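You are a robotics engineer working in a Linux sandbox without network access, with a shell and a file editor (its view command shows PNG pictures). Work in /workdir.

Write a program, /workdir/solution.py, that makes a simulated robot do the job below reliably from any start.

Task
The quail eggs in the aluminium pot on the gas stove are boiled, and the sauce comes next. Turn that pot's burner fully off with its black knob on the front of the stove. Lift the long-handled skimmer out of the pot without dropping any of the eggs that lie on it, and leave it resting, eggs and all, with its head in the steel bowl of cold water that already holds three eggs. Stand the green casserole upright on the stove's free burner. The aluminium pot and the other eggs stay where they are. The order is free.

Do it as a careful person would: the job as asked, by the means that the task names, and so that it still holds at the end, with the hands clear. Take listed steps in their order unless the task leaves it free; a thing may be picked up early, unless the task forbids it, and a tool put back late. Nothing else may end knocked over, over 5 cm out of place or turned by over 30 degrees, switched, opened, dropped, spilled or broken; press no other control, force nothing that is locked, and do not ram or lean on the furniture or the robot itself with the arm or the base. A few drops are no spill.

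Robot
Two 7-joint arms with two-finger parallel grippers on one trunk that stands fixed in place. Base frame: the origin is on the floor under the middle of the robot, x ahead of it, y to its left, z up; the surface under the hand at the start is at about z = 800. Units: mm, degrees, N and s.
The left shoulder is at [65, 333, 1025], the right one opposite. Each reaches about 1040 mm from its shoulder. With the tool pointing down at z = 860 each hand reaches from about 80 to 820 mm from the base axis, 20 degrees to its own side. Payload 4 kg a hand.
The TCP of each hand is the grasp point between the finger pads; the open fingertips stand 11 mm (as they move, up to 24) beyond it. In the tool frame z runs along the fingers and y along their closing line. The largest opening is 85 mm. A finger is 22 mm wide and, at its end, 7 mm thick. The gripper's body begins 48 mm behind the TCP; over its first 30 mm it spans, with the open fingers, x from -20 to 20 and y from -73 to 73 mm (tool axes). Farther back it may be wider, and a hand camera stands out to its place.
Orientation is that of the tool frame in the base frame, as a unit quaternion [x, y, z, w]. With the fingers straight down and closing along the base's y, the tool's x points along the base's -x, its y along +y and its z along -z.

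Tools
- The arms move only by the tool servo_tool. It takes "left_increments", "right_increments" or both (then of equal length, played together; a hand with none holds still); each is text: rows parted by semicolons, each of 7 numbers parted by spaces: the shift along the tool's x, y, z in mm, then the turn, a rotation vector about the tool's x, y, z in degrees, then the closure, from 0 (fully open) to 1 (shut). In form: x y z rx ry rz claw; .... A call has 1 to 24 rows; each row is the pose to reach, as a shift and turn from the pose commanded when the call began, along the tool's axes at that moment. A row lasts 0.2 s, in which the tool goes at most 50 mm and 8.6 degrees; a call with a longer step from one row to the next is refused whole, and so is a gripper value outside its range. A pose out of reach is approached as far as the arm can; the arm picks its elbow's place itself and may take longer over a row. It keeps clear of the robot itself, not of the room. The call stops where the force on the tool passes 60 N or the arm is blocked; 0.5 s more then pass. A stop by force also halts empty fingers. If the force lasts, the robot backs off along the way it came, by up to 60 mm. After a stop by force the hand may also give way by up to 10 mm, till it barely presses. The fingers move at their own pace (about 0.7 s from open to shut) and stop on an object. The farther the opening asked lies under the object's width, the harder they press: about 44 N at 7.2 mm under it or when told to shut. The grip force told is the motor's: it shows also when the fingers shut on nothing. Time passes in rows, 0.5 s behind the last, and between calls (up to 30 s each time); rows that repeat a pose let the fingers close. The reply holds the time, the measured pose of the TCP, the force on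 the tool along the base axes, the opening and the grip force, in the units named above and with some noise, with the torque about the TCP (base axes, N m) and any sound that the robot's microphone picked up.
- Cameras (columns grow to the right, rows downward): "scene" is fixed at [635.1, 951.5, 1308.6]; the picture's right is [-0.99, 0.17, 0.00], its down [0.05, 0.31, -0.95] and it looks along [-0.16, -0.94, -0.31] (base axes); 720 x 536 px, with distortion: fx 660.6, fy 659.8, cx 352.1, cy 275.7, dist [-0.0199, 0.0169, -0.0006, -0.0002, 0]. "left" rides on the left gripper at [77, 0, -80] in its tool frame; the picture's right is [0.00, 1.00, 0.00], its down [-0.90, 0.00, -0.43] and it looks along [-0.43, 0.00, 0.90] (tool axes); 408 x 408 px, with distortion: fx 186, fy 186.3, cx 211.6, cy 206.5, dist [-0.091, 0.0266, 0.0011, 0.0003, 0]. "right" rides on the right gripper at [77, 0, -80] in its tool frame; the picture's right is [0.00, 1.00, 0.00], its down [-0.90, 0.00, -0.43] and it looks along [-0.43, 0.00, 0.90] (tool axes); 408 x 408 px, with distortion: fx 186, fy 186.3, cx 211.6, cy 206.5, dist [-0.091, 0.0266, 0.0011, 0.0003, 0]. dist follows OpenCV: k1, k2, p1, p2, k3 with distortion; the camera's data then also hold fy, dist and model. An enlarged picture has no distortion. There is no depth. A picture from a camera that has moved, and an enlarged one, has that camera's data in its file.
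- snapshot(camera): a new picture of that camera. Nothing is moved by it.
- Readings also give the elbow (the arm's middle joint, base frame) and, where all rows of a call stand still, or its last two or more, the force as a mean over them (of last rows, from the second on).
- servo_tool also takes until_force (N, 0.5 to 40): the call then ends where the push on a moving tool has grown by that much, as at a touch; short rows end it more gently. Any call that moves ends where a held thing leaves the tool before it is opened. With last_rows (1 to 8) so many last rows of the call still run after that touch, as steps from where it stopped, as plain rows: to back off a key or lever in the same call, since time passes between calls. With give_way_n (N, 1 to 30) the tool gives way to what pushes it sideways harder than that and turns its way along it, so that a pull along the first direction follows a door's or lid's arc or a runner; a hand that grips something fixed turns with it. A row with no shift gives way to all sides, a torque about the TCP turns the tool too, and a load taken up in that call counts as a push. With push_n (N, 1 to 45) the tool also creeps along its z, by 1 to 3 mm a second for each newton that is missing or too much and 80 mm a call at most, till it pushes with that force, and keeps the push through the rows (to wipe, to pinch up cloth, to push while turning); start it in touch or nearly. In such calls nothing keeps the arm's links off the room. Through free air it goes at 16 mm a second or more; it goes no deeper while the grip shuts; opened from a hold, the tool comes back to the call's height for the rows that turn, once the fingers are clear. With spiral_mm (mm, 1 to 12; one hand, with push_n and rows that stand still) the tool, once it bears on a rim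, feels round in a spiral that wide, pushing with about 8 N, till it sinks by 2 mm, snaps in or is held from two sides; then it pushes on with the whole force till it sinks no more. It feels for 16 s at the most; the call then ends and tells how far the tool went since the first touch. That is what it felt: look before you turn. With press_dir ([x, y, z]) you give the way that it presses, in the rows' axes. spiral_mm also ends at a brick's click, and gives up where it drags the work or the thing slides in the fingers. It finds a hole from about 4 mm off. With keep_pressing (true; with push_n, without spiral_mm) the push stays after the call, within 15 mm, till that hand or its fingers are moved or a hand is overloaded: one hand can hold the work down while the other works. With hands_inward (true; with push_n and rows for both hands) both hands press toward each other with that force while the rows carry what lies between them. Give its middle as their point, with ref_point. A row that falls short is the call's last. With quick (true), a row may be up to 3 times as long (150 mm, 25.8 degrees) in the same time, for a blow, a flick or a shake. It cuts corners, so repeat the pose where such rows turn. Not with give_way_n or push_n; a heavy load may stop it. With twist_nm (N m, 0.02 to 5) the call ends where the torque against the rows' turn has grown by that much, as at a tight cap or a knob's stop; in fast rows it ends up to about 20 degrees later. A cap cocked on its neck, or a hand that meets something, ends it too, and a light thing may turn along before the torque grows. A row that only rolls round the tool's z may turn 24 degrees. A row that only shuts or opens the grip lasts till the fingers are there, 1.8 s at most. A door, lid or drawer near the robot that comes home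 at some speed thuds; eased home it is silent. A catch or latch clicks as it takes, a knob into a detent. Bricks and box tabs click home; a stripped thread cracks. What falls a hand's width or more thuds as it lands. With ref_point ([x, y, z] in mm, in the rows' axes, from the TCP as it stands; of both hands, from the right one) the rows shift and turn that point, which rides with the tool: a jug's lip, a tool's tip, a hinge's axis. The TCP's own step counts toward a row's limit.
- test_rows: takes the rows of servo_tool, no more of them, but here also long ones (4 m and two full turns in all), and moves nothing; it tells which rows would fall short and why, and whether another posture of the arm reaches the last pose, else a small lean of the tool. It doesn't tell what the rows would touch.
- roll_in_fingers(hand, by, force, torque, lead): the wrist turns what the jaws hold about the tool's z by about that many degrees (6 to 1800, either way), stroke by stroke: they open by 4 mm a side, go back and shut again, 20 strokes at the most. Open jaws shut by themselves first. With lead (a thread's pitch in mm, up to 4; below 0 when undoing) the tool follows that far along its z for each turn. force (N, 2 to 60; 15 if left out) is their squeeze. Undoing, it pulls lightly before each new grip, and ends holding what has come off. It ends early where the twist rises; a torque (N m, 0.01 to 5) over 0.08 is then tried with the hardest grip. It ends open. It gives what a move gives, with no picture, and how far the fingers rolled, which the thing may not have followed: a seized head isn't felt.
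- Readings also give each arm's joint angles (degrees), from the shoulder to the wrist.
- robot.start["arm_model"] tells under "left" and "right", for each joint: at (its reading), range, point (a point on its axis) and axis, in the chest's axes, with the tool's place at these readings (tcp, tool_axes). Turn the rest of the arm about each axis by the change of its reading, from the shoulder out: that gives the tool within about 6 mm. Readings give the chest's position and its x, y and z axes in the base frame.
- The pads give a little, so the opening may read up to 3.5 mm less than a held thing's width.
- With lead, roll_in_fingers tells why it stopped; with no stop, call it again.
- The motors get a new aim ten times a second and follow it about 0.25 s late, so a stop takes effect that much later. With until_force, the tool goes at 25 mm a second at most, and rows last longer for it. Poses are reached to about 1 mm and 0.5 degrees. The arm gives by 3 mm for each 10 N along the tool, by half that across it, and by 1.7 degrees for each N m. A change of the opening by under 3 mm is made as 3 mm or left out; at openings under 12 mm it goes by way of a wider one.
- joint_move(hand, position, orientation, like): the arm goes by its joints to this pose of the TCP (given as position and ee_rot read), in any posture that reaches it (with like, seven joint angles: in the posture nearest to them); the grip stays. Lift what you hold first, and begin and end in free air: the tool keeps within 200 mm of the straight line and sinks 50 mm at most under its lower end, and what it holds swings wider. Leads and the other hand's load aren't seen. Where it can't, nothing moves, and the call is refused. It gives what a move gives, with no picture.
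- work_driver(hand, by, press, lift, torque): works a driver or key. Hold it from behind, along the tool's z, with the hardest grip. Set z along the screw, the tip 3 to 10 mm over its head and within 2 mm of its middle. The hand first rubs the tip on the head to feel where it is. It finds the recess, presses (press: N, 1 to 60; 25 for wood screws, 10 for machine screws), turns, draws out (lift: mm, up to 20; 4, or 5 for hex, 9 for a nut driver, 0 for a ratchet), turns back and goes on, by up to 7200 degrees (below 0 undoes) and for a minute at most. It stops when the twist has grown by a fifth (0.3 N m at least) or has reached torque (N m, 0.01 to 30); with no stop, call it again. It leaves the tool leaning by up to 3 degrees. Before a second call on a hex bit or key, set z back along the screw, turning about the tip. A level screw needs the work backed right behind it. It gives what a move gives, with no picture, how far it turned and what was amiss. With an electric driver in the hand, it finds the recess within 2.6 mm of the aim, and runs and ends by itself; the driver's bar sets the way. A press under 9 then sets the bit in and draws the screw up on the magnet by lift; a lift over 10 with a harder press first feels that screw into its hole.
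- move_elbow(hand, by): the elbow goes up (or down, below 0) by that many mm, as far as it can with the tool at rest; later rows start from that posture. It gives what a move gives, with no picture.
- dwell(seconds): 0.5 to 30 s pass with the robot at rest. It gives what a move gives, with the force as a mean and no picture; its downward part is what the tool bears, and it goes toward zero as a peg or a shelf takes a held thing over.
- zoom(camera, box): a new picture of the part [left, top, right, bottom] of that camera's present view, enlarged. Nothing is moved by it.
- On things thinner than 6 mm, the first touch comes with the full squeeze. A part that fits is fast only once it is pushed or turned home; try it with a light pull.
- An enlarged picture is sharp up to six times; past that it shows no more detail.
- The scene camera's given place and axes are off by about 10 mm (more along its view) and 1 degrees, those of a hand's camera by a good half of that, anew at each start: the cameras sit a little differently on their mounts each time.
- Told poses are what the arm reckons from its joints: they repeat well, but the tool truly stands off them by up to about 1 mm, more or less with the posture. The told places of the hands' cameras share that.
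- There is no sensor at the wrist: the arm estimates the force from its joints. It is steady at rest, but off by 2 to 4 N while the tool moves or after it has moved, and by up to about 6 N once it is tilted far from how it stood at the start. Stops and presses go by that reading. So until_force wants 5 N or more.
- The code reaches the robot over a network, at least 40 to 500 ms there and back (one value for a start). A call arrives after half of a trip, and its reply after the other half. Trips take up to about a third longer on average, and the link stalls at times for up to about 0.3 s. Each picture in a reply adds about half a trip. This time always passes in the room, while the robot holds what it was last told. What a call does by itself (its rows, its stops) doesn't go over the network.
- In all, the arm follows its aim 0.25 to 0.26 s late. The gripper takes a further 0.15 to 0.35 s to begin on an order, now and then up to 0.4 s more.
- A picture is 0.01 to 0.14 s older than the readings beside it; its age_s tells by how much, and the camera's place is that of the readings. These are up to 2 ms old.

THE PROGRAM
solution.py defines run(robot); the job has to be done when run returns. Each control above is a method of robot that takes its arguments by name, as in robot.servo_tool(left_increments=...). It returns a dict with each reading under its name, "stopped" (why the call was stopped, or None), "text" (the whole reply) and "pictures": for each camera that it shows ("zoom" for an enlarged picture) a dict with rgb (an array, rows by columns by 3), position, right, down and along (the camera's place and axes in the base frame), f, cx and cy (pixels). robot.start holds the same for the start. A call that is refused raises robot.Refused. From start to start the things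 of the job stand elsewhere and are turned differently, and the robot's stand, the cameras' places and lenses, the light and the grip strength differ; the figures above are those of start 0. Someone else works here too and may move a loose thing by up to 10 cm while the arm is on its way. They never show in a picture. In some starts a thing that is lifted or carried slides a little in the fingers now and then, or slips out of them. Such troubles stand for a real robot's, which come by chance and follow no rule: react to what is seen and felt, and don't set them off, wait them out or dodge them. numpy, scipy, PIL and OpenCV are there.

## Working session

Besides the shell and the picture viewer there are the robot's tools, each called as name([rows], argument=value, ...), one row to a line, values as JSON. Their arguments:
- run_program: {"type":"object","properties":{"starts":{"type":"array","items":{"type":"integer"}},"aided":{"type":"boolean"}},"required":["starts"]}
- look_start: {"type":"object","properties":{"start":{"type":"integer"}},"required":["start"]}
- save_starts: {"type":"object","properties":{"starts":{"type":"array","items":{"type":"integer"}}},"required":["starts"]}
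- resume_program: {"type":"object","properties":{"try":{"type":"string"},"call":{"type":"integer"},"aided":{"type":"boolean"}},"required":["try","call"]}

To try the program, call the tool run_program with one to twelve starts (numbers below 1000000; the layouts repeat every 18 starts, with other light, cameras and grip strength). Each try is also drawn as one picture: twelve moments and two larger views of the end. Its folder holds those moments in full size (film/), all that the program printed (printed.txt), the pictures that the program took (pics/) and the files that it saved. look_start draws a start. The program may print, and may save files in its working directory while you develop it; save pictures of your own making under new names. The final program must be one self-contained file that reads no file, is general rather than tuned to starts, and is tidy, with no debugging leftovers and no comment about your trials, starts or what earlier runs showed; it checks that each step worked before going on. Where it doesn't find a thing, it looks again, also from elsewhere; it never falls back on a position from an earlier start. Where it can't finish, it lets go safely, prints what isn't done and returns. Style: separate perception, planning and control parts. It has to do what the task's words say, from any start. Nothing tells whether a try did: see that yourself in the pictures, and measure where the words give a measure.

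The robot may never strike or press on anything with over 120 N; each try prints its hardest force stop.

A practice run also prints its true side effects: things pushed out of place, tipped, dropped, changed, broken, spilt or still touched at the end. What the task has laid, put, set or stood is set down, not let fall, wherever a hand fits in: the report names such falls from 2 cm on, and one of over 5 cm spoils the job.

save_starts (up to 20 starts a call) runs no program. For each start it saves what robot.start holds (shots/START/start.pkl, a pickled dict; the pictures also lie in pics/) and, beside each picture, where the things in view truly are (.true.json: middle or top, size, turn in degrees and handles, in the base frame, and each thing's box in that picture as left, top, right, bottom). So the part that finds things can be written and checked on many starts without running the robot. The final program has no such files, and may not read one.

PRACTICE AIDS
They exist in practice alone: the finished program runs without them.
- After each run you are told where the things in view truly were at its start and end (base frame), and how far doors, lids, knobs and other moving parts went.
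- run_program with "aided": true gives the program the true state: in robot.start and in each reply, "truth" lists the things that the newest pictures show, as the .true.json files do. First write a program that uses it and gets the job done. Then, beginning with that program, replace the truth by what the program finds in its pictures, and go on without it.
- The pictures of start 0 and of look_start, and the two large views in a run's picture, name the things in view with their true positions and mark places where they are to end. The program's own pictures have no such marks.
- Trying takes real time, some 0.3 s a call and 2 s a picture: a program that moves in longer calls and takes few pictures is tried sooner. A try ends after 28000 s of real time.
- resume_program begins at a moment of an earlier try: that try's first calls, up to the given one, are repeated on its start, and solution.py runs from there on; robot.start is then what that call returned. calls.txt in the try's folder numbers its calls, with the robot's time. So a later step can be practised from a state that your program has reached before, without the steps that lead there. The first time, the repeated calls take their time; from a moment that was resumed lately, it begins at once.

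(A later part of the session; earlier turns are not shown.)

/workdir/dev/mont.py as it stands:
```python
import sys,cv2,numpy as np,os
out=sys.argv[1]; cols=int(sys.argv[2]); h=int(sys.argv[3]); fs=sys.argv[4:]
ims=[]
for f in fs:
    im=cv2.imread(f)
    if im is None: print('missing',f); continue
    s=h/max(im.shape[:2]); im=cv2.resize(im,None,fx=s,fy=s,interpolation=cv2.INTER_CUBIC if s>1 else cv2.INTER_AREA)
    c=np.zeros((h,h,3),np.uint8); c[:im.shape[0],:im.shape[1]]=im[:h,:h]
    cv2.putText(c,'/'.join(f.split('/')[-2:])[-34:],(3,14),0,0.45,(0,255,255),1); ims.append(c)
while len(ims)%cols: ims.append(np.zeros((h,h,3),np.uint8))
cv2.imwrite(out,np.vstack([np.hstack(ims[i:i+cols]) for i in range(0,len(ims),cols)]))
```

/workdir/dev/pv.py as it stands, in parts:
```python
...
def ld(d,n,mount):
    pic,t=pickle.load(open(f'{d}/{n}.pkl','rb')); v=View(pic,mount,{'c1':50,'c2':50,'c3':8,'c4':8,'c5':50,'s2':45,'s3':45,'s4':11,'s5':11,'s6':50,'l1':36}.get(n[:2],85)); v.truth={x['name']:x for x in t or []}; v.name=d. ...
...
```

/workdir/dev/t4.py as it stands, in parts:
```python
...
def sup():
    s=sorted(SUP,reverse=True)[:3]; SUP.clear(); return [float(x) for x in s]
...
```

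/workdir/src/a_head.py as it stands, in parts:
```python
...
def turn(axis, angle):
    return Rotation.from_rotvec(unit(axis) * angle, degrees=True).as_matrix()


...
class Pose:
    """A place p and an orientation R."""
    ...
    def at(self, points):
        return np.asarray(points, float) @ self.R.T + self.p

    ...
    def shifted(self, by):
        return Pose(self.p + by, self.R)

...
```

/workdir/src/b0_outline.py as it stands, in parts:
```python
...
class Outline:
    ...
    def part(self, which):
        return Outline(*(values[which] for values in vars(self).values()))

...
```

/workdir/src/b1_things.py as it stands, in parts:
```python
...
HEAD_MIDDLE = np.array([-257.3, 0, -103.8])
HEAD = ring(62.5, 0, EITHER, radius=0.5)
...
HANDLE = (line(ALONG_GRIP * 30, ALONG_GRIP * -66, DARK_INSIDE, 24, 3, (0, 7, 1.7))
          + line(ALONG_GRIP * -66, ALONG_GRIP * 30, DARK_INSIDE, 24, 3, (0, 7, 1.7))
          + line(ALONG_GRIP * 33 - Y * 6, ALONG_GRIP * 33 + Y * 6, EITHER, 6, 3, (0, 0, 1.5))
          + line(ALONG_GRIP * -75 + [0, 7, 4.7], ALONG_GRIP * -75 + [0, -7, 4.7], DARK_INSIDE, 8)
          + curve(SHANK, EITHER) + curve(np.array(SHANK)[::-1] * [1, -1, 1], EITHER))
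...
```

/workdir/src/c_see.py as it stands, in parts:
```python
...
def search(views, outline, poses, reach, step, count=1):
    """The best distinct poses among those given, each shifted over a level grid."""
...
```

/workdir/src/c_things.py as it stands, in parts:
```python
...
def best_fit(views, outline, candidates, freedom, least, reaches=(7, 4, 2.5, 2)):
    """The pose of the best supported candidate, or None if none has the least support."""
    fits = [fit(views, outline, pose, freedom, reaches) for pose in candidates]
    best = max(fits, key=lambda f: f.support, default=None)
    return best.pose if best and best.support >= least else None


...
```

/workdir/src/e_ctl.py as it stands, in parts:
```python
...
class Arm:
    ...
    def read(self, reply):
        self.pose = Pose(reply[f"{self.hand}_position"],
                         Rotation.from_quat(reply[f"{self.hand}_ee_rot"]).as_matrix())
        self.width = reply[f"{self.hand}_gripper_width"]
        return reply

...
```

```bash
cd /workdir; sed -n '/survey_stove/,/TROUBLE/p' runs/016_start38/dbg.txt | cut -c1-220; for s in 42 45 49; do echo; sed -n '/find_skimmer_in_pot/,/TROUBLE/p' runs/016_start$s/dbg.txt | head -48 | tail -42 | grep -v "^[0-9]* snap" | sed 's/ J \[.*\]//' | cut -c1-130; done
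```

```text
   > survey_stove P([814.2, -220.5, 798.4] y-0 t0) [0.91, 0.85, 0.34] 0.5s
16 servo r t 29.8 [501.1, -106.1, 1062.0] F [-0.8, 0.5, -0.4] w 85.0 0 J [-17, 26, -10, 119, -84, 68, 142]  
17 servo l t 33.6 [577.4, 154.9, 1057.6] F [0.8, -0.2, 0.1] w 36.0 0 J [9, 35, -20, 58, 11, 89, 154]  
18 snapshot {'camera': 'right'}
   > find_bowl P([407.1, 269.4, 801.2] y-0 t0) [0.97, 0.97, 0.81] 0.7s
   > room_for_knob None [] 0.0s
19 servo l t 37.7 [576.5, 153.3, 919.1] F [0.8, 0.5, 0.2] w 36.0 0 J [9, 40, -18, 76, 12, 67, 153]  
20 servo l t 41.7 [577.2, 154.8, 855.4] F [0.3, -1.3, -0.5] w 36.0 0 J [9, 44, -17, 81, 14, 57, 151] 14 
      # left burner knob [[589.0, 150.0, 851.0], 28.4]
21 servo l t 43.5 [578.4, 150.9, 856.3] F [0.4, 0.7, -0.5] w 22.4 0 J [10, 44, -17, 80, 14, 58, 150]  STOP stopped in row 3 (left hand): the held thing left the tool; the commanded pose is now the measured one
      # left burner knob [[589.0, 150.0, 851.0], 18.2]
!! TROUBLE the left hand did not get through

65 move_ r t 132.2 [610.5, -93.4, 1148.0] F [1.3, -0.7, -3.5] w 45.1 0  
66 zoom {'camera': 'right', 'box': [134, 105, 290, 261]}
   > find_skimmer_in_pot P([670.0, -10.0, 1102.3] y-127 t3) [0.88, 0.82, 0.8] 1.1s
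67 servo r t 135.0 [633.9, -54.3, 1128.1] F [0.7, -1.1, -3.9] w 45.1 0  
68 servo r t 138.1 [662.3, -8.3, 1103.4] F [0.1, 1.3, -4.0] w 45.1 0 10 
69 servo r t 139.5 [662.3, -8.2, 1103.3] F [0.9, -0.2, -4.1] w 20.3 0  
      # skimmer [[737.0, 122.0, 1038.0], -119.0, 1]
70 servo r t 141.4 [661.9, -7.5, 1104.2] F [-0.9, 0.1, -4.2] w 11.2 34  
      # skimmer [[737.0, 124.0, 1040.0], -119.0, 1]
71 servo r t 143.4 [662.1, -8.1, 1123.4] F [-0.7, 0.1, -5.9] w 11.2 34  
      # skimmer [[738.0, 123.0, 1061.0], -120.0, 0]
72 servo r t 147.1 [660.9, -9.9, 1217.7] F [1.2, 1.0, -6.9] w 11.2 33  
      # skimmer [[738.0, 122.0, 1159.0], -120.0, 1]
      # skimmer [[738.0, 123.0, 1159.0], -120.0, 1]
   > find_bowl P([362.3, 180.7, 806.0] y-0 t0) [1.0, 1.0, 1.0] 0.4s
   > handle_bearing -86.3 [] 0.0s
74 servo r t 153.0 [379.7, -74.9, 1223.7] F [1.9, 0.3, -4.0] w 11.2 33  
      # skimmer [[369.0, 77.0, 1162.0], -86.0, 1]
   > confirm_bowl P([362.3, 181.1, 806.3] y-0 t1) [1.0] 0.0s
76 servo r t 156.7 [378.1, -76.5, 1052.2] F [1.7, 0.8, -3.4] w 11.2 34  
      # skimmer [[366.0, 75.0, 990.0], -85.0, 1]
77 zoom {'camera': 'left', 'box': [147, 138, 275, 266]}
   > confirm_bowl P([361.3, 179.9, 803.7] y0 t0) [0.85] 0.0s
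   > find_head [349.7, 194.4, 946.1] [0.9, 0.89, 0.5] 0.4s
78 servo r t 159.0 [390.7, -90.8, 1060.2] F [0.5, 2.4, -5.2] w 11.2 34  
      # skimmer [[380.0, 61.0, 999.0], -86.0, 0]
79 servo r t 164.4 [390.3, -87.1, 990.4] F [0.8, -0.3, -3.1] w 11.2 34 8 
      # skimmer [[378.0, 70.0, 947.0], -85.0, 7]
80 servo r t 169.0 [390.4, -88.8, 933.1] F [2.4, 0.6, -5.9] w 11.2 34 8 
      # skimmer [[379.0, 73.0, 905.0], -86.0, 12]
81 servo r t 170.9 [390.0, -88.4, 932.9] F [0.9, 1.1, -0.8] w 20.3 1  
      # skimmer [[379.0, 76.0, 895.0], -85.0, 8]
82 servo r t 172.3 [390.0, -88.4, 932.9] F [0.9, 1.0, -1.2] w 35.7 0  
      # skimmer [[375.0, 80.0, 895.0], -76.0, 13]
83 servo r t 173.6 [390.0, -88.4, 932.9] F [0.9, 1.0, -1.3] w 50.4 0  
84 servo r t 175.5 [394.6, -166.6, 950.1] F [1.0, 2.7, -3.0] w 50.4 0  
85 servo r t 177.7 [394.6, -166.5, 1179.7] F [1.9, 1.2, -3.8] w 50.4 0  
86 zoom {'camera': 'left', 'box': [123, 84, 285, 246]}
   > find_laid_skimmer None [0.4, 0.38, 0.38] 0.4s
!! TROUBLE the skimmer's head is not seen lying in the bowl

64 move_ r t 131.6 [609.7, -92.2, 1149.2] F [-2.5, -1.4, 0.9] w 45.3 0  
65 zoom {'camera': 'right', 'box': [134, 108, 292, 266]}
   > find_skimmer_in_pot P([662.5, -1.7, 1102.6] y-113 t3) [0.91, 0.9, 0.83] 1.0s
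66 servo r t 134.6 [632.9, -53.3, 1129.3] F [-0.5, -1.3, 1.2] w 45.3 0  
67 servo r t 137.8 [660.8, -6.1, 1104.9] F [-1.8, -2.1, 1.8] w 45.3 0 10 
68 servo r t 139.2 [660.8, -6.3, 1104.8] F [-1.6, -2.2, 1.7] w 20.1 0  
69 servo r t 141.2 [660.8, -6.4, 1105.1] F [-2.2, -1.4, -0.7] w 10.8 28  
      # skimmer [[736.0, 114.0, 1045.0], -121.0, 1]
70 servo r t 143.3 [659.9, -6.4, 1125.4] F [-1.5, -0.3, -1.6] w 11.2 28  
      # skimmer [[735.0, 115.0, 1069.0], -120.0, 1]
71 servo r t 147.1 [660.9, -6.7, 1219.2] F [-3.0, -0.5, -1.3] w 11.2 28  
      # skimmer [[736.0, 115.0, 1163.0], -121.0, 0]
   > find_bowl P([376.2, 113.8, 814.2] y0 t0) [1.0, 1.0, 1.0] 0.4s
   > handle_bearing -87.7 [] 0.0s
73 servo r t 153.3 [386.7, -143.2, 1221.0] F [-0.3, -1.3, -2.6] w 11.2 28  
      # skimmer [[382.0, -1.0, 1164.0], -88.0, 0]
      # skimmer [[383.0, -1.0, 1164.0], -88.0, 0]
   > confirm_bowl P([376.1, 113.7, 814.1] y0 t0) [1.0] 0.0s
75 servo r t 157.0 [387.0, -142.8, 1054.2] F [-1.5, -2.3, -3.1] w 11.2 27  
      # skimmer [[384.0, -1.0, 996.0], -88.0, 0]
76 zoom {'camera': 'left', 'box': [147, 140, 275, 268]}
   > confirm_bowl P([375.1, 109.4, 807.3] y-0 t0) [0.78] 0.0s
   > find_head [380.4, 120.2, 953.5] [0.92, 0.9, 0.64] 0.4s
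77 servo r t 159.2 [381.1, -154.5, 1057.8] F [0.2, -0.4, -0.8] w 11.2 28  
      # skimmer [[377.0, -12.0, 1000.0], -88.0, 0]
78 servo r t 164.7 [380.8, -150.7, 987.8] F [-1.2, -1.3, -2.7] w 11.2 28 8 
      # skimmer [[377.0, -3.0, 946.0], -88.0, 6]
79 servo r t 169.3 [381.6, -152.0, 931.4] F [-1.3, -1.2, -0.7] w 11.2 28 8 
      # skimmer [[377.0, -1.0, 904.0], -88.0, 12]
80 servo r t 170.5 [381.5, -151.9, 931.7] F [-1.5, -2.9, 1.1] w 20.5 0  
      # skimmer [[377.0, 2.0, 896.0], -88.0, 8]
81 servo r t 171.8 [381.5, -151.9, 931.7] F [-1.4, -2.9, 0.9] w 35.6 0  
      # skimmer [[379.0, 10.0, 893.0], -83.0, 10]
82 servo r t 173.0 [381.5, -151.9, 931.7] F [-1.5, -3.1, 0.9] w 50.5 0  
      # skimmer [[379.0, 10.0, 893.0], -84.0, 10]
83 servo r t 175.1 [384.1, -230.5, 947.5] F [-1.2, -2.0, -0.1] w 50.5 0  
84 servo r t 177.8 [384.4, -231.6, 1179.7] F [-1.0, -3.0, 1.4] w 50.5 0  
85 zoom {'camera': 'left', 'box': [130, 88, 292, 250]}
   > find_laid_skimmer None [0.5, 0.43, 0.39] 0.3s
!! TROUBLE the skimmer's head is not seen lying in the bowl

66 zoom {'camera': 'right', 'box': [133, 102, 291, 260]}
   > find_skimmer_in_pot P([665.2, -11.3, 1103.3] y-120 t3) [0.8, 0.77, 0.73] 1.1s
67 servo r t 134.0 [633.6, -55.3, 1127.2] F [-1.3, 2.2, 0.4] w 44.9 0  
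68 servo r t 137.2 [663.1, -7.7, 1103.4] F [-0.4, 1.6, -0.9] w 44.9 0 10 
69 servo r t 138.4 [663.2, -8.1, 1103.2] F [0.6, 2.2, -0.6] w 20.0 0  
70 servo r t 140.3 [663.5, -8.4, 1104.8] F [0.2, 1.4, -0.7] w 11.2 30  
      # skimmer [[736.0, 113.0, 1046.0], -121.0, 1]
71 servo r t 143.0 [661.8, -8.6, 1122.2] F [-0.3, 0.1, -2.8] w 11.2 31  
      # skimmer [[735.0, 115.0, 1068.0], -121.0, 1]
72 servo r t 146.2 [662.8, -9.3, 1218.0] F [-1.2, 0.6, -3.8] w 11.2 31  
      # skimmer [[736.0, 113.0, 1162.0], -121.0, 0]
      # skimmer [[737.0, 113.0, 1163.0], -121.0, 0]
   > find_bowl P([366.1, 148.8, 809.1] y0 t0) [1.0, 1.0, 1.0] 0.5s
   > handle_bearing -86.7 [] 0.0s
74 servo r t 152.2 [382.1, -108.8, 1218.5] F [0.2, 1.2, -2.9] w 11.2 31  
      # skimmer [[374.0, 33.0, 1162.0], -87.0, 0]
      # skimmer [[374.0, 34.0, 1162.0], -87.0, 0]
   > confirm_bowl P([366.3, 148.5, 809.0] y0 t1) [1.0] 0.0s
76 servo r t 155.7 [380.3, -108.1, 1052.7] F [-0.5, 0.4, -3.0] w 11.2 30  
      # skimmer [[372.0, 34.0, 996.0], -87.0, 0]
77 zoom {'camera': 'left', 'box': [147, 138, 275, 266]}
   > confirm_bowl P([365.1, 145.5, 803.5] y0 t0) [0.75] 0.0s
   > find_head [373.1, 147.8, 949.8] [0.89, 0.88, 0.56] 0.3s
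78 servo r t 157.6 [373.5, -111.1, 1056.5] F [-0.6, -0.7, -1.0] w 11.2 30  
      # skimmer [[366.0, 31.0, 1001.0], -87.0, 0]
79 servo r t 163.0 [372.6, -107.2, 986.6] F [-0.4, 0.4, -2.6] w 11.2 31 8 
      # skimmer [[366.0, 41.0, 947.0], -87.0, 7]
80 servo r t 167.6 [372.4, -108.4, 929.4] F [-1.7, 0.5, -2.8] w 11.2 31 8 
      # skimmer [[363.0, 42.0, 903.0], -86.0, 12]
81 servo r t 168.6 [372.3, -107.2, 929.9] F [-1.0, 0.8, 0.2] w 20.4 0  
      # skimmer [[364.0, 45.0, 895.0], -88.0, 8]
82 servo r t 169.9 [372.6, -108.4, 929.8] F [-0.7, 1.1, 0.6] w 35.6 0  
      # skimmer [[365.0, 46.0, 895.0], -91.0, 10]
83 servo r t 171.1 [372.6, -108.4, 929.7] F [-0.6, 1.2, 0.6] w 50.4 0  
      # skimmer [[366.0, 47.0, 896.0], -94.0, 15]
84 servo r t 173.1 [377.0, -186.6, 946.0] F [0.8, 1.6, -0.3] w 50.4 0  
85 servo r t 175.8 [377.6, -187.0, 1179.9] F [-1.7, 1.9, 0.7] w 50.4 0  
86 zoom {'camera': 'left', 'box': [130, 87, 294, 251]}
   > find_laid_skimmer None [0.55, 0.53, 0.5] 0.3s
!! TROUBLE the skimmer's head is not seen lying in the bowl
```

```bash
cd /workdir; python dev/mont.py dev/m.jpg 3 520 runs/016_start42/p077.jpg runs/016_start45/p076.jpg runs/016_start49/p077.jpg runs/016_start42/p086.jpg runs/016_start45/p085.jpg runs/016_start49/p086.jpg
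```

```text
(no output)
```

View /workdir/dev/m.jpg

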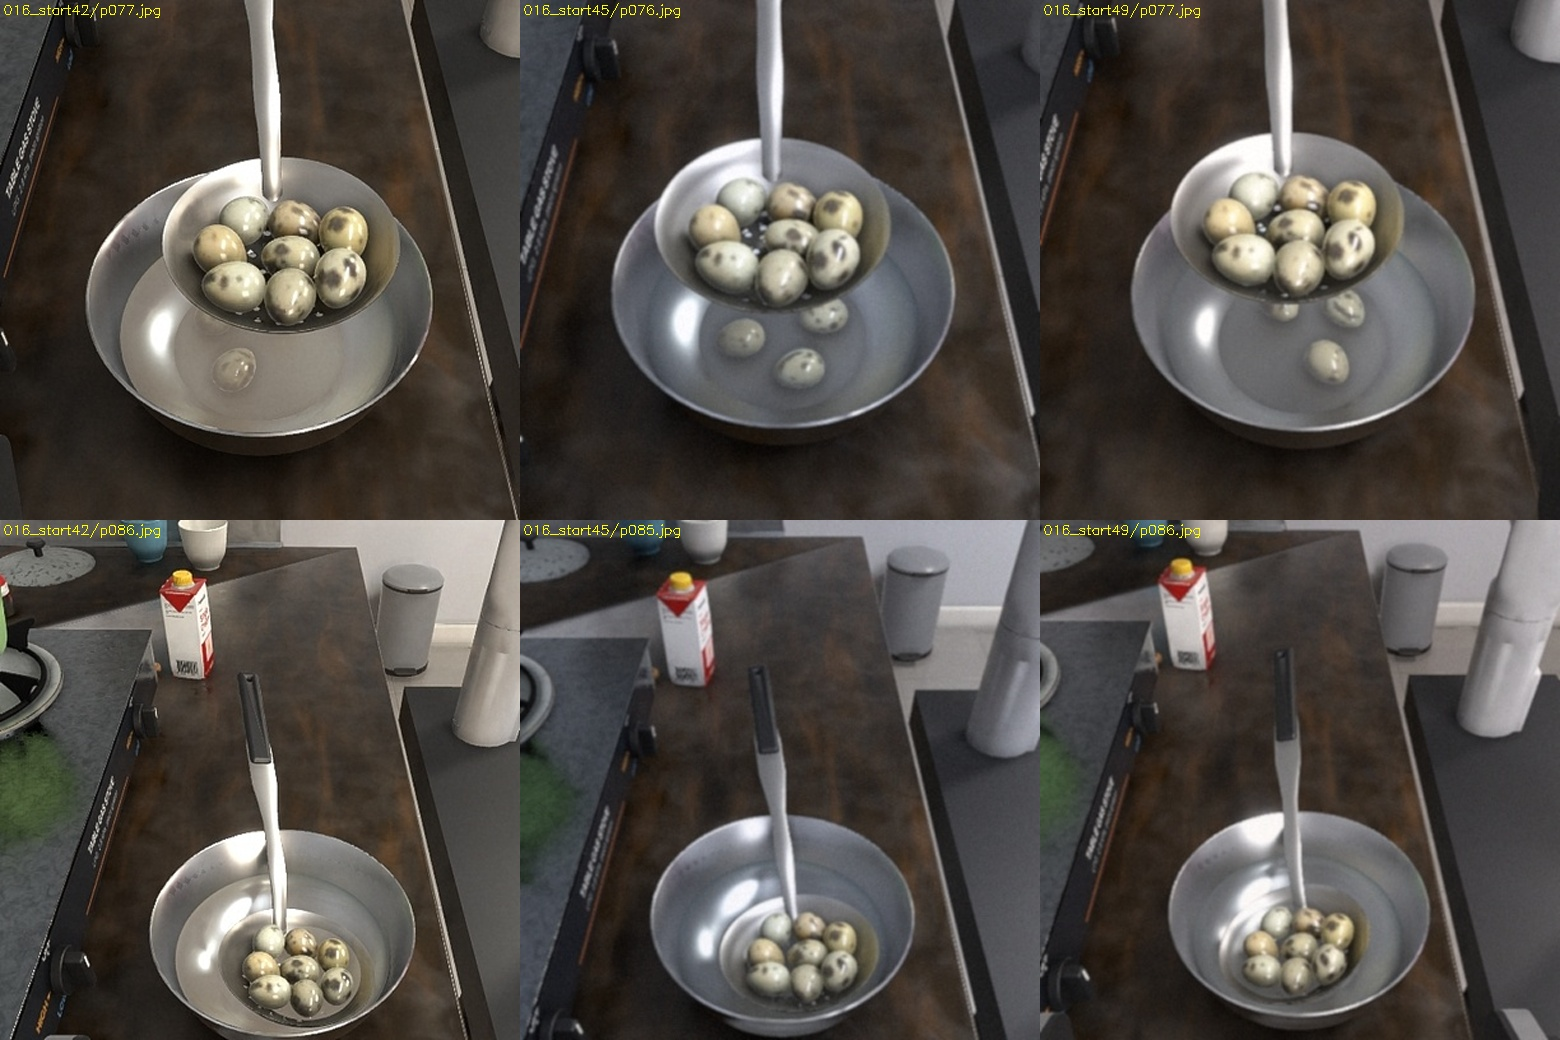

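```bash
cd /workdir; cat > dev/t7.py <<'E'
__name__='x'; exec(open('/workdir/dev/t4.py').read())
import re
exec(open('/workdir/src/d_plan.py').read())
def find_laid_skimmer(view, released):
    outline = HANDLE + HEAD.shifted(HEAD_MIDDLE)
    poses = [released @ Pose([0, 0, 0], turn(Z, yaw) @ turn(Y, pitch) @ turn(HEAD_MIDDLE, roll))
             for yaw in range(-9, 10, 3) for pitch in (-4, -1) for roll in (-12, 0, 12)]
    candidates = search([view], outline.part(slice(0,None,2)), poses, 36, 3, 4)
    return best_fit([view], outline, candidates, [10, 10, 10, 6, 4, 4], 0.5)
for d in sorted(glob.glob('/workdir/runs/01[456]_*')):
    L=open(d+'/dbg.txt').read().split('\n')
    i=[k for k,l in enumerate(L) if 'find_laid' in l][0]
    n=int([l for l in L[:i] if ' zoom ' in l][-1].split()[0])
    p=eval(re.search(r't [\d.]+ (\[.*?\])',[l for l in L[:i] if 'servo r' in l and ' w 20.' in l][-1]).group(1))
    br=float([l for l in L[:i] if 'handle_bearing' in l][-1].split()[2])
    b=eval(re.search(r'P\((\[.*?\])',[l for l in L[:i] if 'confirm_bowl' in l][-1]).group(1))
    v=ld(d,'p%03d'%n,np.zeros(6)); v.opening=85; t0=time.time()
    rel=Pose(p,turn(Z,br)@turn(Y,12))
    s=find_laid_skimmer(v,rel); print(d[-7:],s and (s.at(HEAD_MIDDLE)-b,round(s.tilt)),sup(),round(time.time()-t0,1),end=' ')
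    n=int([l for l in L[:i] if "snapshot {'camera': 'left'}" in l][0].split()[0]); v=ld(d,'p%03d'%n,np.zeros(6)); s=find_laid_skimmer(v,rel); print('absent',sup()[:1])
E
python dev/t7.py
```

```text
Traceback (most recent call last):
  File "/workdir/dev/t7.py", line 16, in <module>
    b=eval(re.search(r'P\((\[.*?\])',[l for l in L[:i] if 'confirm_bowl' in l][-1]).group(1))
                                     ~~~~~~~~~~~~~~~~~~~~~~~~~~~~~~~~~~~~~~~~~^^^^
IndexError: list index out of range
```

```bash
cd /workdir; ls; ls src dev runs; wc -l src/*; cat dev/b.sh
```

```text
dev
pics
runs
shots
solution.py
src
start0
dev:
b.sh
ba1.py
ba2.py
ba3.py
ba4.py
cal1.py
cal2.py
chk.py
corr0_right.npy
e1.py
e2.py
e3.py
e4.py
e5.py
e6.py
e7.py
e8.py
ev.py
g.py
geo.py
hands.jpg
kin.py
lib0.py
list.py
m.jpg
m2.jpg
mont.py
mounts.pkl
pv.py
scenes0.jpg
scenes1.jpg
slide.py
spy.py
t1.py
t2.py
t3.py
t4.py
t5.py
t6.py
t7.py
tab.py
vis.py

runs:
002_start0
003_start0
004_start0
005_start0
006_start4
007_start4
008_start4
009_start0
009_start1
009_start2
009_start3
010_start10
010_start5
010_start6
010_start7
010_start8
010_start9
011_start11
011_start12
011_start13
011_start14
011_start15
011_start16
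011_start17
011_start18
011_start21
011_start22
012_start5
013_start5
014_start11
015_start16
015_start3
015_start5
016_start36
016_start37
016_start38
016_start40
016_start42
016_start43
016_start44
016_start45
016_start46
016_start47
016_start48
016_start49

src:
a_head.py
b0_outline.py
b1_things.py
c_see.py
c_things.py
d_plan.py
e_ctl.py
f_job.py
   94 src/a_head.py
   54 src/b0_outline.py
   44 src/b1_things.py
  175 src/c_see.py
  108 src/c_things.py
  168 src/d_plan.py
  133 src/e_ctl.py
  258 src/f_job.py
 1034 total
cd /workdir; if [ "$1" = final ]; then cat src/*.py > solution.py; else cat src/*.py dev/spy.py $1 > solution.py; fi; python -c "import runpy; runpy.run_path('solution.py')" && wc -l solution.py
```

```bash
cd /workdir; cat src/a_head.py src/b0_outline.py src/b1_things.py
```

```text
"""Turn the burner off, stand the casserole on the free burner, move the skimmer into the bowl.

Parts: geometry helpers, models of the things, perception, planning, control, the job.
Lengths are in mm, angles in degrees, places in the base frame.
"""
from dataclasses import dataclass, replace

import cv2
import numpy as np
from scipy.ndimage import gaussian_filter1d
from scipy.optimize import least_squares
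from scipy.spatial.transform import Rotation


class Trouble(Exception):
    """A step cannot go on as planned."""


# ---------------------------------------------------------------------------------------------
# Geometry
# ---------------------------------------------------------------------------------------------

X, Y, Z = np.eye(3)


def unit(v):
    v = np.asarray(v, float)
    return v / np.maximum(np.linalg.norm(v, axis=-1, keepdims=True), 1e-9)


def turn(axis, angle):
    return Rotation.from_rotvec(unit(axis) * angle, degrees=True).as_matrix()


def heading(angle):
    a = np.radians(angle)
    return np.stack([np.cos(a), np.sin(a), np.zeros_like(a)], -1)


def wrap(angle, period=360):
    return (angle + period / 2) % period - period / 2


def axes(z, x):
    """The frame with that z axis and its x axis as near to x as can be."""
    z = unit(z)
    x = unit(x - z * (z @ x))
    return np.column_stack([x, np.cross(z, x), z])


class Pose:
    """A place p and an orientation R."""

    def __init__(self, p, R=np.eye(3)):
        self.p, self.R = np.array(p, float), np.array(R, float)

    def __matmul__(self, other):
        return Pose(self.at(other.p), self.R @ other.R)

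    def at(self, points):
        return np.asarray(points, float) @ self.R.T + self.p

    def inverse(self):
        return Pose(-self.R.T @ self.p, self.R.T)

    def shifted(self, by):
        return Pose(self.p + by, self.R)

    def nudged(self, by):
        """Shifted by by[:3] and turned by the rotation vector by[3:], both in its own axes."""
        return self @ Pose(by[:3], Rotation.from_rotvec(by[3:], degrees=True).as_matrix())

    def offset(self, other):
        """The nudge that leads to the other pose."""
        step = self.inverse() @ other
        return np.r_[step.p, Rotation.from_matrix(step.R).as_rotvec(degrees=True)]

    def gap(self, other):
        """Distance and angle to the other pose."""
        return np.linalg.norm(self.offset(other).reshape(2, 3), axis=1)

    @property
    def yaw(self):
        return np.degrees(np.arctan2(self.R[1, 0], self.R[0, 0]))

    @property
    def tilt(self):
        return np.degrees(np.arccos(np.clip(self.R[2, 2], -1, 1)))


def upright(p, yaw=0.0):
    return Pose(p, turn(Z, yaw))


# ---------------------------------------------------------------------------------------------
# Models of the things: their sizes and the edges that a camera sees on them
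# ---------------------------------------------------------------------------------------------

BRIGHT_INSIDE, DARK_INSIDE, EITHER = -1, 1, 0


@dataclass
class Outline:
    """Points on edges in a thing's own frame; seen from above, the inside is left of a tangent.

    A point is the core of a box (its half sizes are the girth) rounded off by a radius,
    so the edge shows that much farther out.
    """
    points: np.ndarray
    tangents: np.ndarray
    radii: np.ndarray
    girths: np.ndarray
    signs: np.ndarray

    def __add__(self, other):
        return Outline(*map(np.concatenate, zip(vars(self).values(), vars(other).values())))

    def part(self, which):
        return Outline(*(values[which] for values in vars(self).values()))

    def shifted(self, by):
        return replace(self, points=self.points + by)

    def either_way(self):
        return replace(self, signs=np.full_like(self.signs, EITHER))

    def bulge(self, across):
        """How far the edge stands off each point in that direction (in the thing's axes)."""
        return self.radii + (np.abs(across) * self.girths).sum(-1)


def curve(points, sign, radius=0.0, girth=(0, 0, 0)):
    points = np.asarray(points, float)
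    same = np.ones(len(points))
    return Outline(points, unit(np.gradient(points, axis=0, edge_order=2)), radius * same,
                   same[:, None] * girth, sign * same)


def ring(r, z, sign, count=72, radius=0.0):
    around = heading(np.arange(count) * 360 / count)
    return curve(around * np.reshape(r, (-1, 1)) + Z * np.reshape(z, (-1, 1)), sign, radius)


def line(start, end, sign, count, radius=0.0, girth=(0, 0, 0)):
    return curve(np.linspace(start, end, count), sign, radius, girth)


MOUNT_SPREAD = np.array([5, 5, 8, 0.6, 0.6, 0.6])
COUNTER_Z = 800

# The stove, from the counter under its free burner; x points to its back.
BURNER_TOP = 128
LIT_BURNER = np.array([0, 368, 0])
STOVE_FRONT, STOVE_TOP = -217.4, 90.5
KNOB_GRIP = np.array([-239, 368, 51])
FREE_KNOB, KNOB_RADIUS, KNOB_TOP = np.array([-228, 0, 0]), 22, 70
BURNER = (ring(35.2, 112.3, DARK_INSIDE, 36) + ring(132.4, 94.4, BRIGHT_INSIDE)
          + ring(112.6, 96.2, DARK_INSIDE, radius=3.15) + ring(112.6, 96.2, BRIGHT_INSIDE, radius=-3.15))
LIT_TRAY = ring(132.4, 94.4, BRIGHT_INSIDE).shifted(LIT_BURNER).part(slice(29, 70))
STOVE = (BURNER + LIT_TRAY
         + line([STOVE_FRONT, 520, STOVE_TOP], [STOVE_FRONT, -150, STOVE_TOP], EITHER, 90)
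         + line([-200, -165.3, STOVE_TOP], [130, -165.3, STOVE_TOP], BRIGHT_INSIDE, 30))

# The casserole, from the middle of its base; x points to one of its ears.
CASSEROLE_RADIUS, CASSEROLE_HEIGHT = 158, 131
FROM_EAR = np.abs(wrap(np.arange(120) * 3.0, 180))
CASSEROLE = ring(
    np.interp(FROM_EAR, [0, 4, 8, 12, 16, 20, 25, 30, 40, 50, 70],
              [156.6, 156.3, 154.0, 148.4, 140.5, 132.3, 125.2, 121.9, 119.1, 117.5, 116.2]),
    np.interp(FROM_EAR, [0, 10, 20, 30, 55], [129.0, 126.7, 119.0, 114.8, 113.0]),
    BRIGHT_INSIDE, 120, radius=2)

# The bowl, from the middle of its base.
BOWL_RADIUS, BOWL_HEIGHT = 105, 86
BOWL = ring(103, 84.5, BRIGHT_INSIDE, radius=1)

CARTON_RADIUS, CARTON_HEIGHT = 42, 135

# The skimmer with its head level, from the place where it is gripped; x points to the grip's end.
ALONG_GRIP = turn(Y, -24) @ X
HEAD_MIDDLE = np.array([-257.3, 0, -103.8])
HEAD = ring(62.5, 0, EITHER, radius=0.5)
SHANK = [ALONG_GRIP * s + Y * w for s, w in zip(np.arange(-82, -140, -6), np.interp(
    np.arange(82, 140, 6), [82, 100, 138], [12, 12, 7]))]
HANDLE = (line(ALONG_GRIP * 30, ALONG_GRIP * -66, DARK_INSIDE, 24, 3, (0, 7, 1.7))
          + line(ALONG_GRIP * -66, ALONG_GRIP * 30, DARK_INSIDE, 24, 3, (0, 7, 1.7))
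          + line(ALONG_GRIP * 33 - Y * 6, ALONG_GRIP * 33 + Y * 6, EITHER, 6, 3, (0, 0, 1.5))
          + line(ALONG_GRIP * -75 + [0, 7, 4.7], ALONG_GRIP * -75 + [0, -7, 4.7], DARK_INSIDE, 8)
          + curve(SHANK, EITHER) + curve(np.array(SHANK)[::-1] * [1, -1, 1], EITHER))
SKIMMER_IN_POT = Pose([230, 19, 304], turn(Y, -3))
```

```bash
cd /workdir; cat src/c_see.py src/c_things.py
```

```text
# ---------------------------------------------------------------------------------------------
# Perception: pictures, outline search and outline fitting
# ---------------------------------------------------------------------------------------------

class View:
    """A hand camera's picture. mount is the error of the camera's told pose, in its own axes."""

    def __init__(self, picture, mount, opening):
        self.rgb = np.asarray(picture["rgb"], np.float32)
        self.told = Pose(picture["position"], Rotation.from_matrix(np.column_stack(
            [picture["right"], picture["down"], picture["along"]])).as_matrix())
        self.focal = np.array([picture["f"], picture.get("fy", picture["f"])], float)
        self.middle = np.array([picture["cx"], picture["cy"]], float)
        self.dist = np.array(picture.get("dist", np.zeros(5)), float)
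        self.mount, self.opening = mount, opening
        self.light = np.log(self.rgb.mean(2) + 25)

    @property
    def camera(self):
        return self.told.nudged(self.mount)

    def project(self, points):
        """Pixels of the points, and whether they lie in the picture and clear of the gripper."""
        q = self.camera.inverse().at(points)
        x, y = np.moveaxis(np.clip(q[..., :2] / np.maximum(q[..., 2:], 1), -2, 2), -1, 0)
        k1, k2, p1, p2, k3 = self.dist
        r2 = x * x + y * y
        k = 1 + r2 * (k1 + r2 * (k2 + r2 * k3))
        pixels = np.stack([x * k + 2 * p1 * x * y + p2 * (r2 + 2 * x * x),
                           y * k + p1 * (r2 + 2 * y * y) + 2 * p2 * x * y], -1)
        pixels = pixels * self.focal + self.middle
        inside = np.all((pixels > 3) & (pixels < np.array(self.light.shape[::-1]) - 4), -1)
        aside = np.abs(x) - self.opening / 250
        clear = (y < 0.12) | ((aside < -0.06) & (y < 0.62)) | ((aside > 1.5 * y) & (y < 0.45))
        return pixels, inside & clear & (q[..., 2] > 1)

    def rays(self, pixels):
        matrix = np.array([[self.focal[0], 0, self.middle[0]],
                           [0, self.focal[1], self.middle[1]], [0, 0, 1]])
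        flat = cv2.undistortPoints(np.reshape(pixels, (-1, 1, 2)).astype(float), matrix, self.dist)
        return unit(np.c_[flat[:, 0], np.ones(len(flat))]) @ self.camera.R.T

    def at_height(self, pixels, z):
        eye, rays = self.camera.p, self.rays(pixels)
        return eye + rays * (z - eye[2]) / np.minimum(rays[:, 2:], -1e-3)

    def scale(self, point):
        """Pixels to the mm at that point."""
        return self.focal[0] / np.linalg.norm(point - self.camera.p)


def sample(image, pixels):
    grid = pixels.reshape(-1, pixels.shape[-2], 2).astype(np.float32)
    parts = [cv2.remap(image, grid[i:i + 30000], None, cv2.INTER_LINEAR, None, cv2.BORDER_REPLICATE)
             for i in range(0, len(grid), 30000)]
    return np.concatenate(parts).reshape(pixels.shape[:-1] + image.shape[2:])


def silhouette(outline, pose, eye, shifts=0.0):
    """The outline's points as seen from the eye, with the direction across the edge at each."""
    points = pose.at(outline.points) + shifts
    across = unit(np.cross(points - eye, outline.tangents @ pose.R.T))
    return points + across * outline.bulge(across @ pose.R)[..., None], across


def agreement(view, outline, pose, shifts, step):
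    """For each shift of the pose, how well the picture's edges run along the outline (0 to 1)."""
    blur = max(0.8, 0.45 * step * view.scale(pose.p + shifts.mean(0)))
    light = cv2.GaussianBlur(view.light, (0, 0), blur)
    slope = np.dstack(np.gradient(light)[::-1]) * blur
    slope /= np.sqrt((slope ** 2).sum(2, keepdims=True) + 0.04 ** 2)
    points, across = silhouette(outline, pose, view.camera.p, shifts[:, None])
    pixels, visible = view.project(points)
    along = unit(view.project(points + outline.tangents @ pose.R.T)[0] - pixels)
    normal = np.stack([-along[..., 1], along[..., 0]], -1)
    normal *= np.sign(((view.project(points + across)[0] - pixels) * normal).sum(-1, keepdims=True))
    rise = (sample(slope, pixels) * normal).sum(-1)
    match = np.where(outline.signs == 0, rise ** 4, outline.signs * rise ** 3)
    return (match * visible).sum(1) / np.maximum(visible.sum(1), 0.7 * len(outline.points))


def search(views, outline, poses, reach, step, count=1):
    """The best distinct poses among those given, each shifted over a level grid."""
    gx, gy = (np.arange(-r, r + 1e-6, step) for r in np.broadcast_to(reach, 2))
    shifts = np.stack(np.meshgrid(gx, gy, [0.0]), -1).reshape(-1, 3)
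    scores = np.array([np.mean([agreement(v, outline, pose, shifts, step) for v in views], 0)
                       for pose in poses])
    best, found = scores.max(0), []
    while len(found) < count and best.max() > 0:
        i = best.argmax()
        found.append(poses[scores[:, i].argmax()].shifted(shifts[i]))
        best[np.linalg.norm(shifts - shifts[i], axis=1) < 4 * step] = 0
    return found


@dataclass
class Edges:
    """Edges found in one view: for outline points, the plane through the camera that holds each."""
    view: View
    outline: Outline
    planes: np.ndarray
    noise: float
    looked_for: int


def find_edges(view, outline, pose, reach):
    """Looks across the outline, up to reach mm to either side, for the nearest strong edge."""
    camera, scale = view.camera, view.scale(pose.at(outline.points.mean(0)))
    points, across = silhouette(outline, pose, camera.p)
    tangents = outline.tangents @ pose.R.T
    reach = max(reach, 2 / scale)
    step = 0.5 / scale
    offsets = np.arange(-reach - 8 * step, reach + 8 * step, step)
    strip = points[:, None] + offsets[:, None] * across[:, None]
    profile = np.mean([sample(view.light, view.project(strip + side / scale * tangents[:, None])[0])
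                       for side in (-2, -1, 0, 1, 2)], 0)
    rise = gaussian_filter1d(profile, 2, axis=1, order=1)
    rise = np.where(outline.signs[:, None] == 0, np.abs(rise), rise * outline.signs[:, None])
    peak = (rise > np.roll(rise, 1, 1)) & (rise >= np.roll(rise, -1, 1)) & (rise > 0.008)
    merit = peak * np.sqrt(np.abs(rise)) * np.maximum(1 - 0.5 * (offsets / reach) ** 2, 0)
    merit[:, np.abs(offsets) > reach] = 0
    visible = view.project(points)[1]
    chosen = np.flatnonzero(visible & (merit.max(1) > 0))
    i = merit[chosen].argmax(1)
    low, top, high = (rise[chosen, i + k] for k in (-1, 0, 1))
    found = offsets[i] + 0.5 * step * (low - high) / (low - 2 * top + high)
    rays = points[chosen] + found[:, None] * across[chosen] - camera.p
    planes = unit(np.cross(rays, tangents[chosen])) @ camera.R
    return Edges(view, outline.part(chosen), planes, np.hypot(0.6, 0.5 / scale), int(visible.sum()))


def misfit(edges, pose, mount):
    """How far the outline at that pose lies from each edge, in units of the edges' noise."""
    seen = edges.view.told.nudged(mount).inverse() @ pose
    apart = (seen.at(edges.outline.points) * edges.planes).sum(1)
    return (apart + edges.outline.bulge(edges.planes @ seen.R)) / edges.noise


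@dataclass
class Fit:
    pose: Pose
    support: float  # the share of the outline's visible points that lie on an edge
    mount: np.ndarray


def fit(views, outline, pose, freedom, reaches=(7, 4, 2.5, 2), calibrate=False):
    """Moves the pose, within its freedom (a spread for each of 6 axes), onto the pictures' edges.

    With calibrate, the camera's mounting error is found along with the pose.
    """
    shared = views[0].mount
    before = shared.copy()
    spread = np.r_[freedom, MOUNT_SPREAD * calibrate]
    free = spread > 0
    state = np.r_[np.zeros(6), shared]

    def residuals(values, found, slack):
        state[free] = values
        moved = pose.nudged(state[:6])
        errors = np.concatenate([misfit(e, moved, state[6:]) for e in found]) / slack
        robust = np.sign(errors) * np.sqrt(np.log1p(errors ** 2)) * slack
        return np.r_[robust * 0.4, values / spread[free]]

    for reach in reaches:
        edges = [find_edges(view, outline, pose.nudged(state[:6]), reach) for view in views]
        state[free] = least_squares(residuals, state[free], args=(edges, max(1, reach / 3)),
                                    max_nfev=15).x
        shared[:] = state[6:]
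    shared[:] = before
    result = pose.nudged(state[:6])
    hits = sum((np.abs(misfit(e, result, state[6:])) < 1.6).sum() for e in edges)
    looked_for = max(sum(e.looked_for for e in edges), 0.4 * len(outline.points) * len(views))
    return Fit(result, hits / looked_for, state[6:].copy())


# ---------------------------------------------------------------------------------------------
# Perception: the things of the job
# ---------------------------------------------------------------------------------------------

def best_fit(views, outline, candidates, freedom, least, reaches=(7, 4, 2.5, 2)):
    """The pose of the best supported candidate, or None if none has the least support."""
    fits = [fit(views, outline, pose, freedom, reaches) for pose in candidates]
    best = max(fits, key=lambda f: f.support, default=None)
    return best.pose if best and best.support >= least else None


def find_burner(view, around):
    candidates = search([view], BURNER.part(slice(0, None, 3)), [upright(around)], (180, 260), 5, 3)
    return best_fit([view], BURNER, candidates, [20, 20, 8, 0, 0, 0], 0.6)


def survey_stove(views, pose):
    """The stove's pose from views at several rolls, which also give the camera's mounting error."""
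    for outline, freedom, reaches in ((BURNER.part(slice(0, 108)), [20, 20, 0, 0, 0, 0], (18, 12, 7)),
                                      (STOVE, [20, 20, 0, 0, 0, 5], (10, 6, 3)),
                                      (STOVE, [20, 20, 2, 0, 0, 5], (4, 2.5, 2))):
        found = fit(views, outline, pose, freedom, reaches, calibrate=True)
        pose, views[0].mount[:] = found.pose, found.mount
    return pose if found.support > 0.65 else None


def find_outline(view, outline, poses, reach, step, freedom, least, keep=lambda pose: True):
    """Searches for a bright rim and then for any rim, and fits the best candidates."""
    sparse = outline.part(slice(0, None, 2))
    candidates = [pose for shape in (sparse, sparse.either_way())
                  for pose in search([view], shape, poses, reach, step, 3) if keep(pose)]
    return best_fit([view], outline.either_way(), candidates, freedom, least, (10, 6, 4, 2.5))


def find_casserole(view, around, reach):
    """The casserole, standing at the height of the given place and within reach of it."""
    poses = [upright(around, yaw) for yaw in range(0, 180, 12)]
    return find_outline(view, CASSEROLE, poses, reach, 7, [15, 15, 1, 0, 0, 12], 0.74)


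def find_bowl(view, around, reach, casserole=None):
    """The bowl within reach of the given place; the casserole's rim is not taken for it."""
    def clear(pose):
        return casserole is None or np.linalg.norm((pose.p - casserole.p)[:2]) > 150
    return find_outline(view, BOWL, [upright(around)], reach, 4, [10, 10, 5, 0.7, 0.7, 0], 0.7, clear)


def confirm_bowl(view, bowl):
    """The bowl if it still stands where it was seen; part of its rim may be hidden."""
    return best_fit([view], BOWL.either_way(), [bowl], [6, 6, 6, 0.7, 0.7, 0], 0.55)


def find_carton(view):
    """The carton, told by its yellow cap on a red top, or None."""
    red, green, blue = np.moveaxis(view.rgb + 1, -1, 0)
    yellow = (red > 110) & (green > 0.66 * red) & (blue < 0.62 * green)
    scarlet = (red > 70) & (green < 0.55 * red) & (blue < 0.6 * red)
    count, labels, stats, middles = cv2.connectedComponentsWithStats(yellow.astype(np.uint8))
    best, most = None, 0
    for i in range(1, count):
        cap = view.at_height(middles[i], COUNTER_Z + CARTON_HEIGHT)[0]
        area = stats[i, cv2.CC_STAT_AREA] / view.scale(cap) ** 2
        if 150 < area < 2500:
            around = cap + heading(np.arange(0, 360, 10)) * 22 - Z * 15
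            share = sample(scarlet.astype(np.float32), view.project(around)[0]).mean()
            if share > max(most, 0.25):
                best, most = upright([*cap[:2], COUNTER_Z]), share
    return best


def flame_area(view, stove):
    """The area in mm2 of blue flame that shows under the pot."""
    middle = stove.at(LIT_BURNER + Z * 115)
    ring_points = middle + heading(np.arange(0, 360, 20)) * 65
    pixels = view.project(np.r_[ring_points - Z * 12, ring_points + Z * 15])[0]
    region = cv2.fillConvexPoly(np.zeros(view.light.shape, np.uint8),
                                cv2.convexHull(pixels.astype(np.int32)), 1) > 0
    if not region.any():
        return 0.0
    colours = view.rgb[region] + 10
    blueness = colours[:, 2] / colours[:, 0]
    flame = (blueness > 1.35 * np.median(blueness)) & (colours[:, 2] > 110)
    return flame.sum() / view.scale(middle) ** 2


def find_skimmer_in_pot(views, stove):
    """The skimmer as it leans on the pot's rim; the first view is the one from above."""
    pot = stove.at(LIT_BURNER)
    poses = [upright(pot, yaw) @ SKIMMER_IN_POT for yaw in np.arange(-160, -74, 4)]
    candidates = search(views[:1], HANDLE, poses, 42, 3, 4)
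    return best_fit(views, HANDLE, candidates, [8, 8, 8, 1.5, 1.5, 4], 0.6, (9, 6, 4, 2.5, 2))


def find_head(view, around):
    """The middle of the skimmer head's rim near the given place, or None."""
    poses = [Pose(around + Z * rise) for rise in (-16, 0, 16)]
    head = best_fit([view], HEAD, search([view], HEAD, poses, 56, 3, 5), [15, 15, 15, 4, 4, 0], 0.8)
    return head and head.p


def find_laid_skimmer(view, released):
    """The skimmer after it has settled from the pose in which it was let go."""
    outline = HANDLE + HEAD.shifted(HEAD_MIDDLE)
    poses = [released @ Pose([0, 0, 0], turn(Y, -pitch)) for pitch in (0, 2, 4, 6, 8)]
    candidates = search([view], outline, poses, 30, 3, 3)
    return best_fit([view], outline, candidates, [10, 10, 10, 4, 4, 4], 0.55)
```

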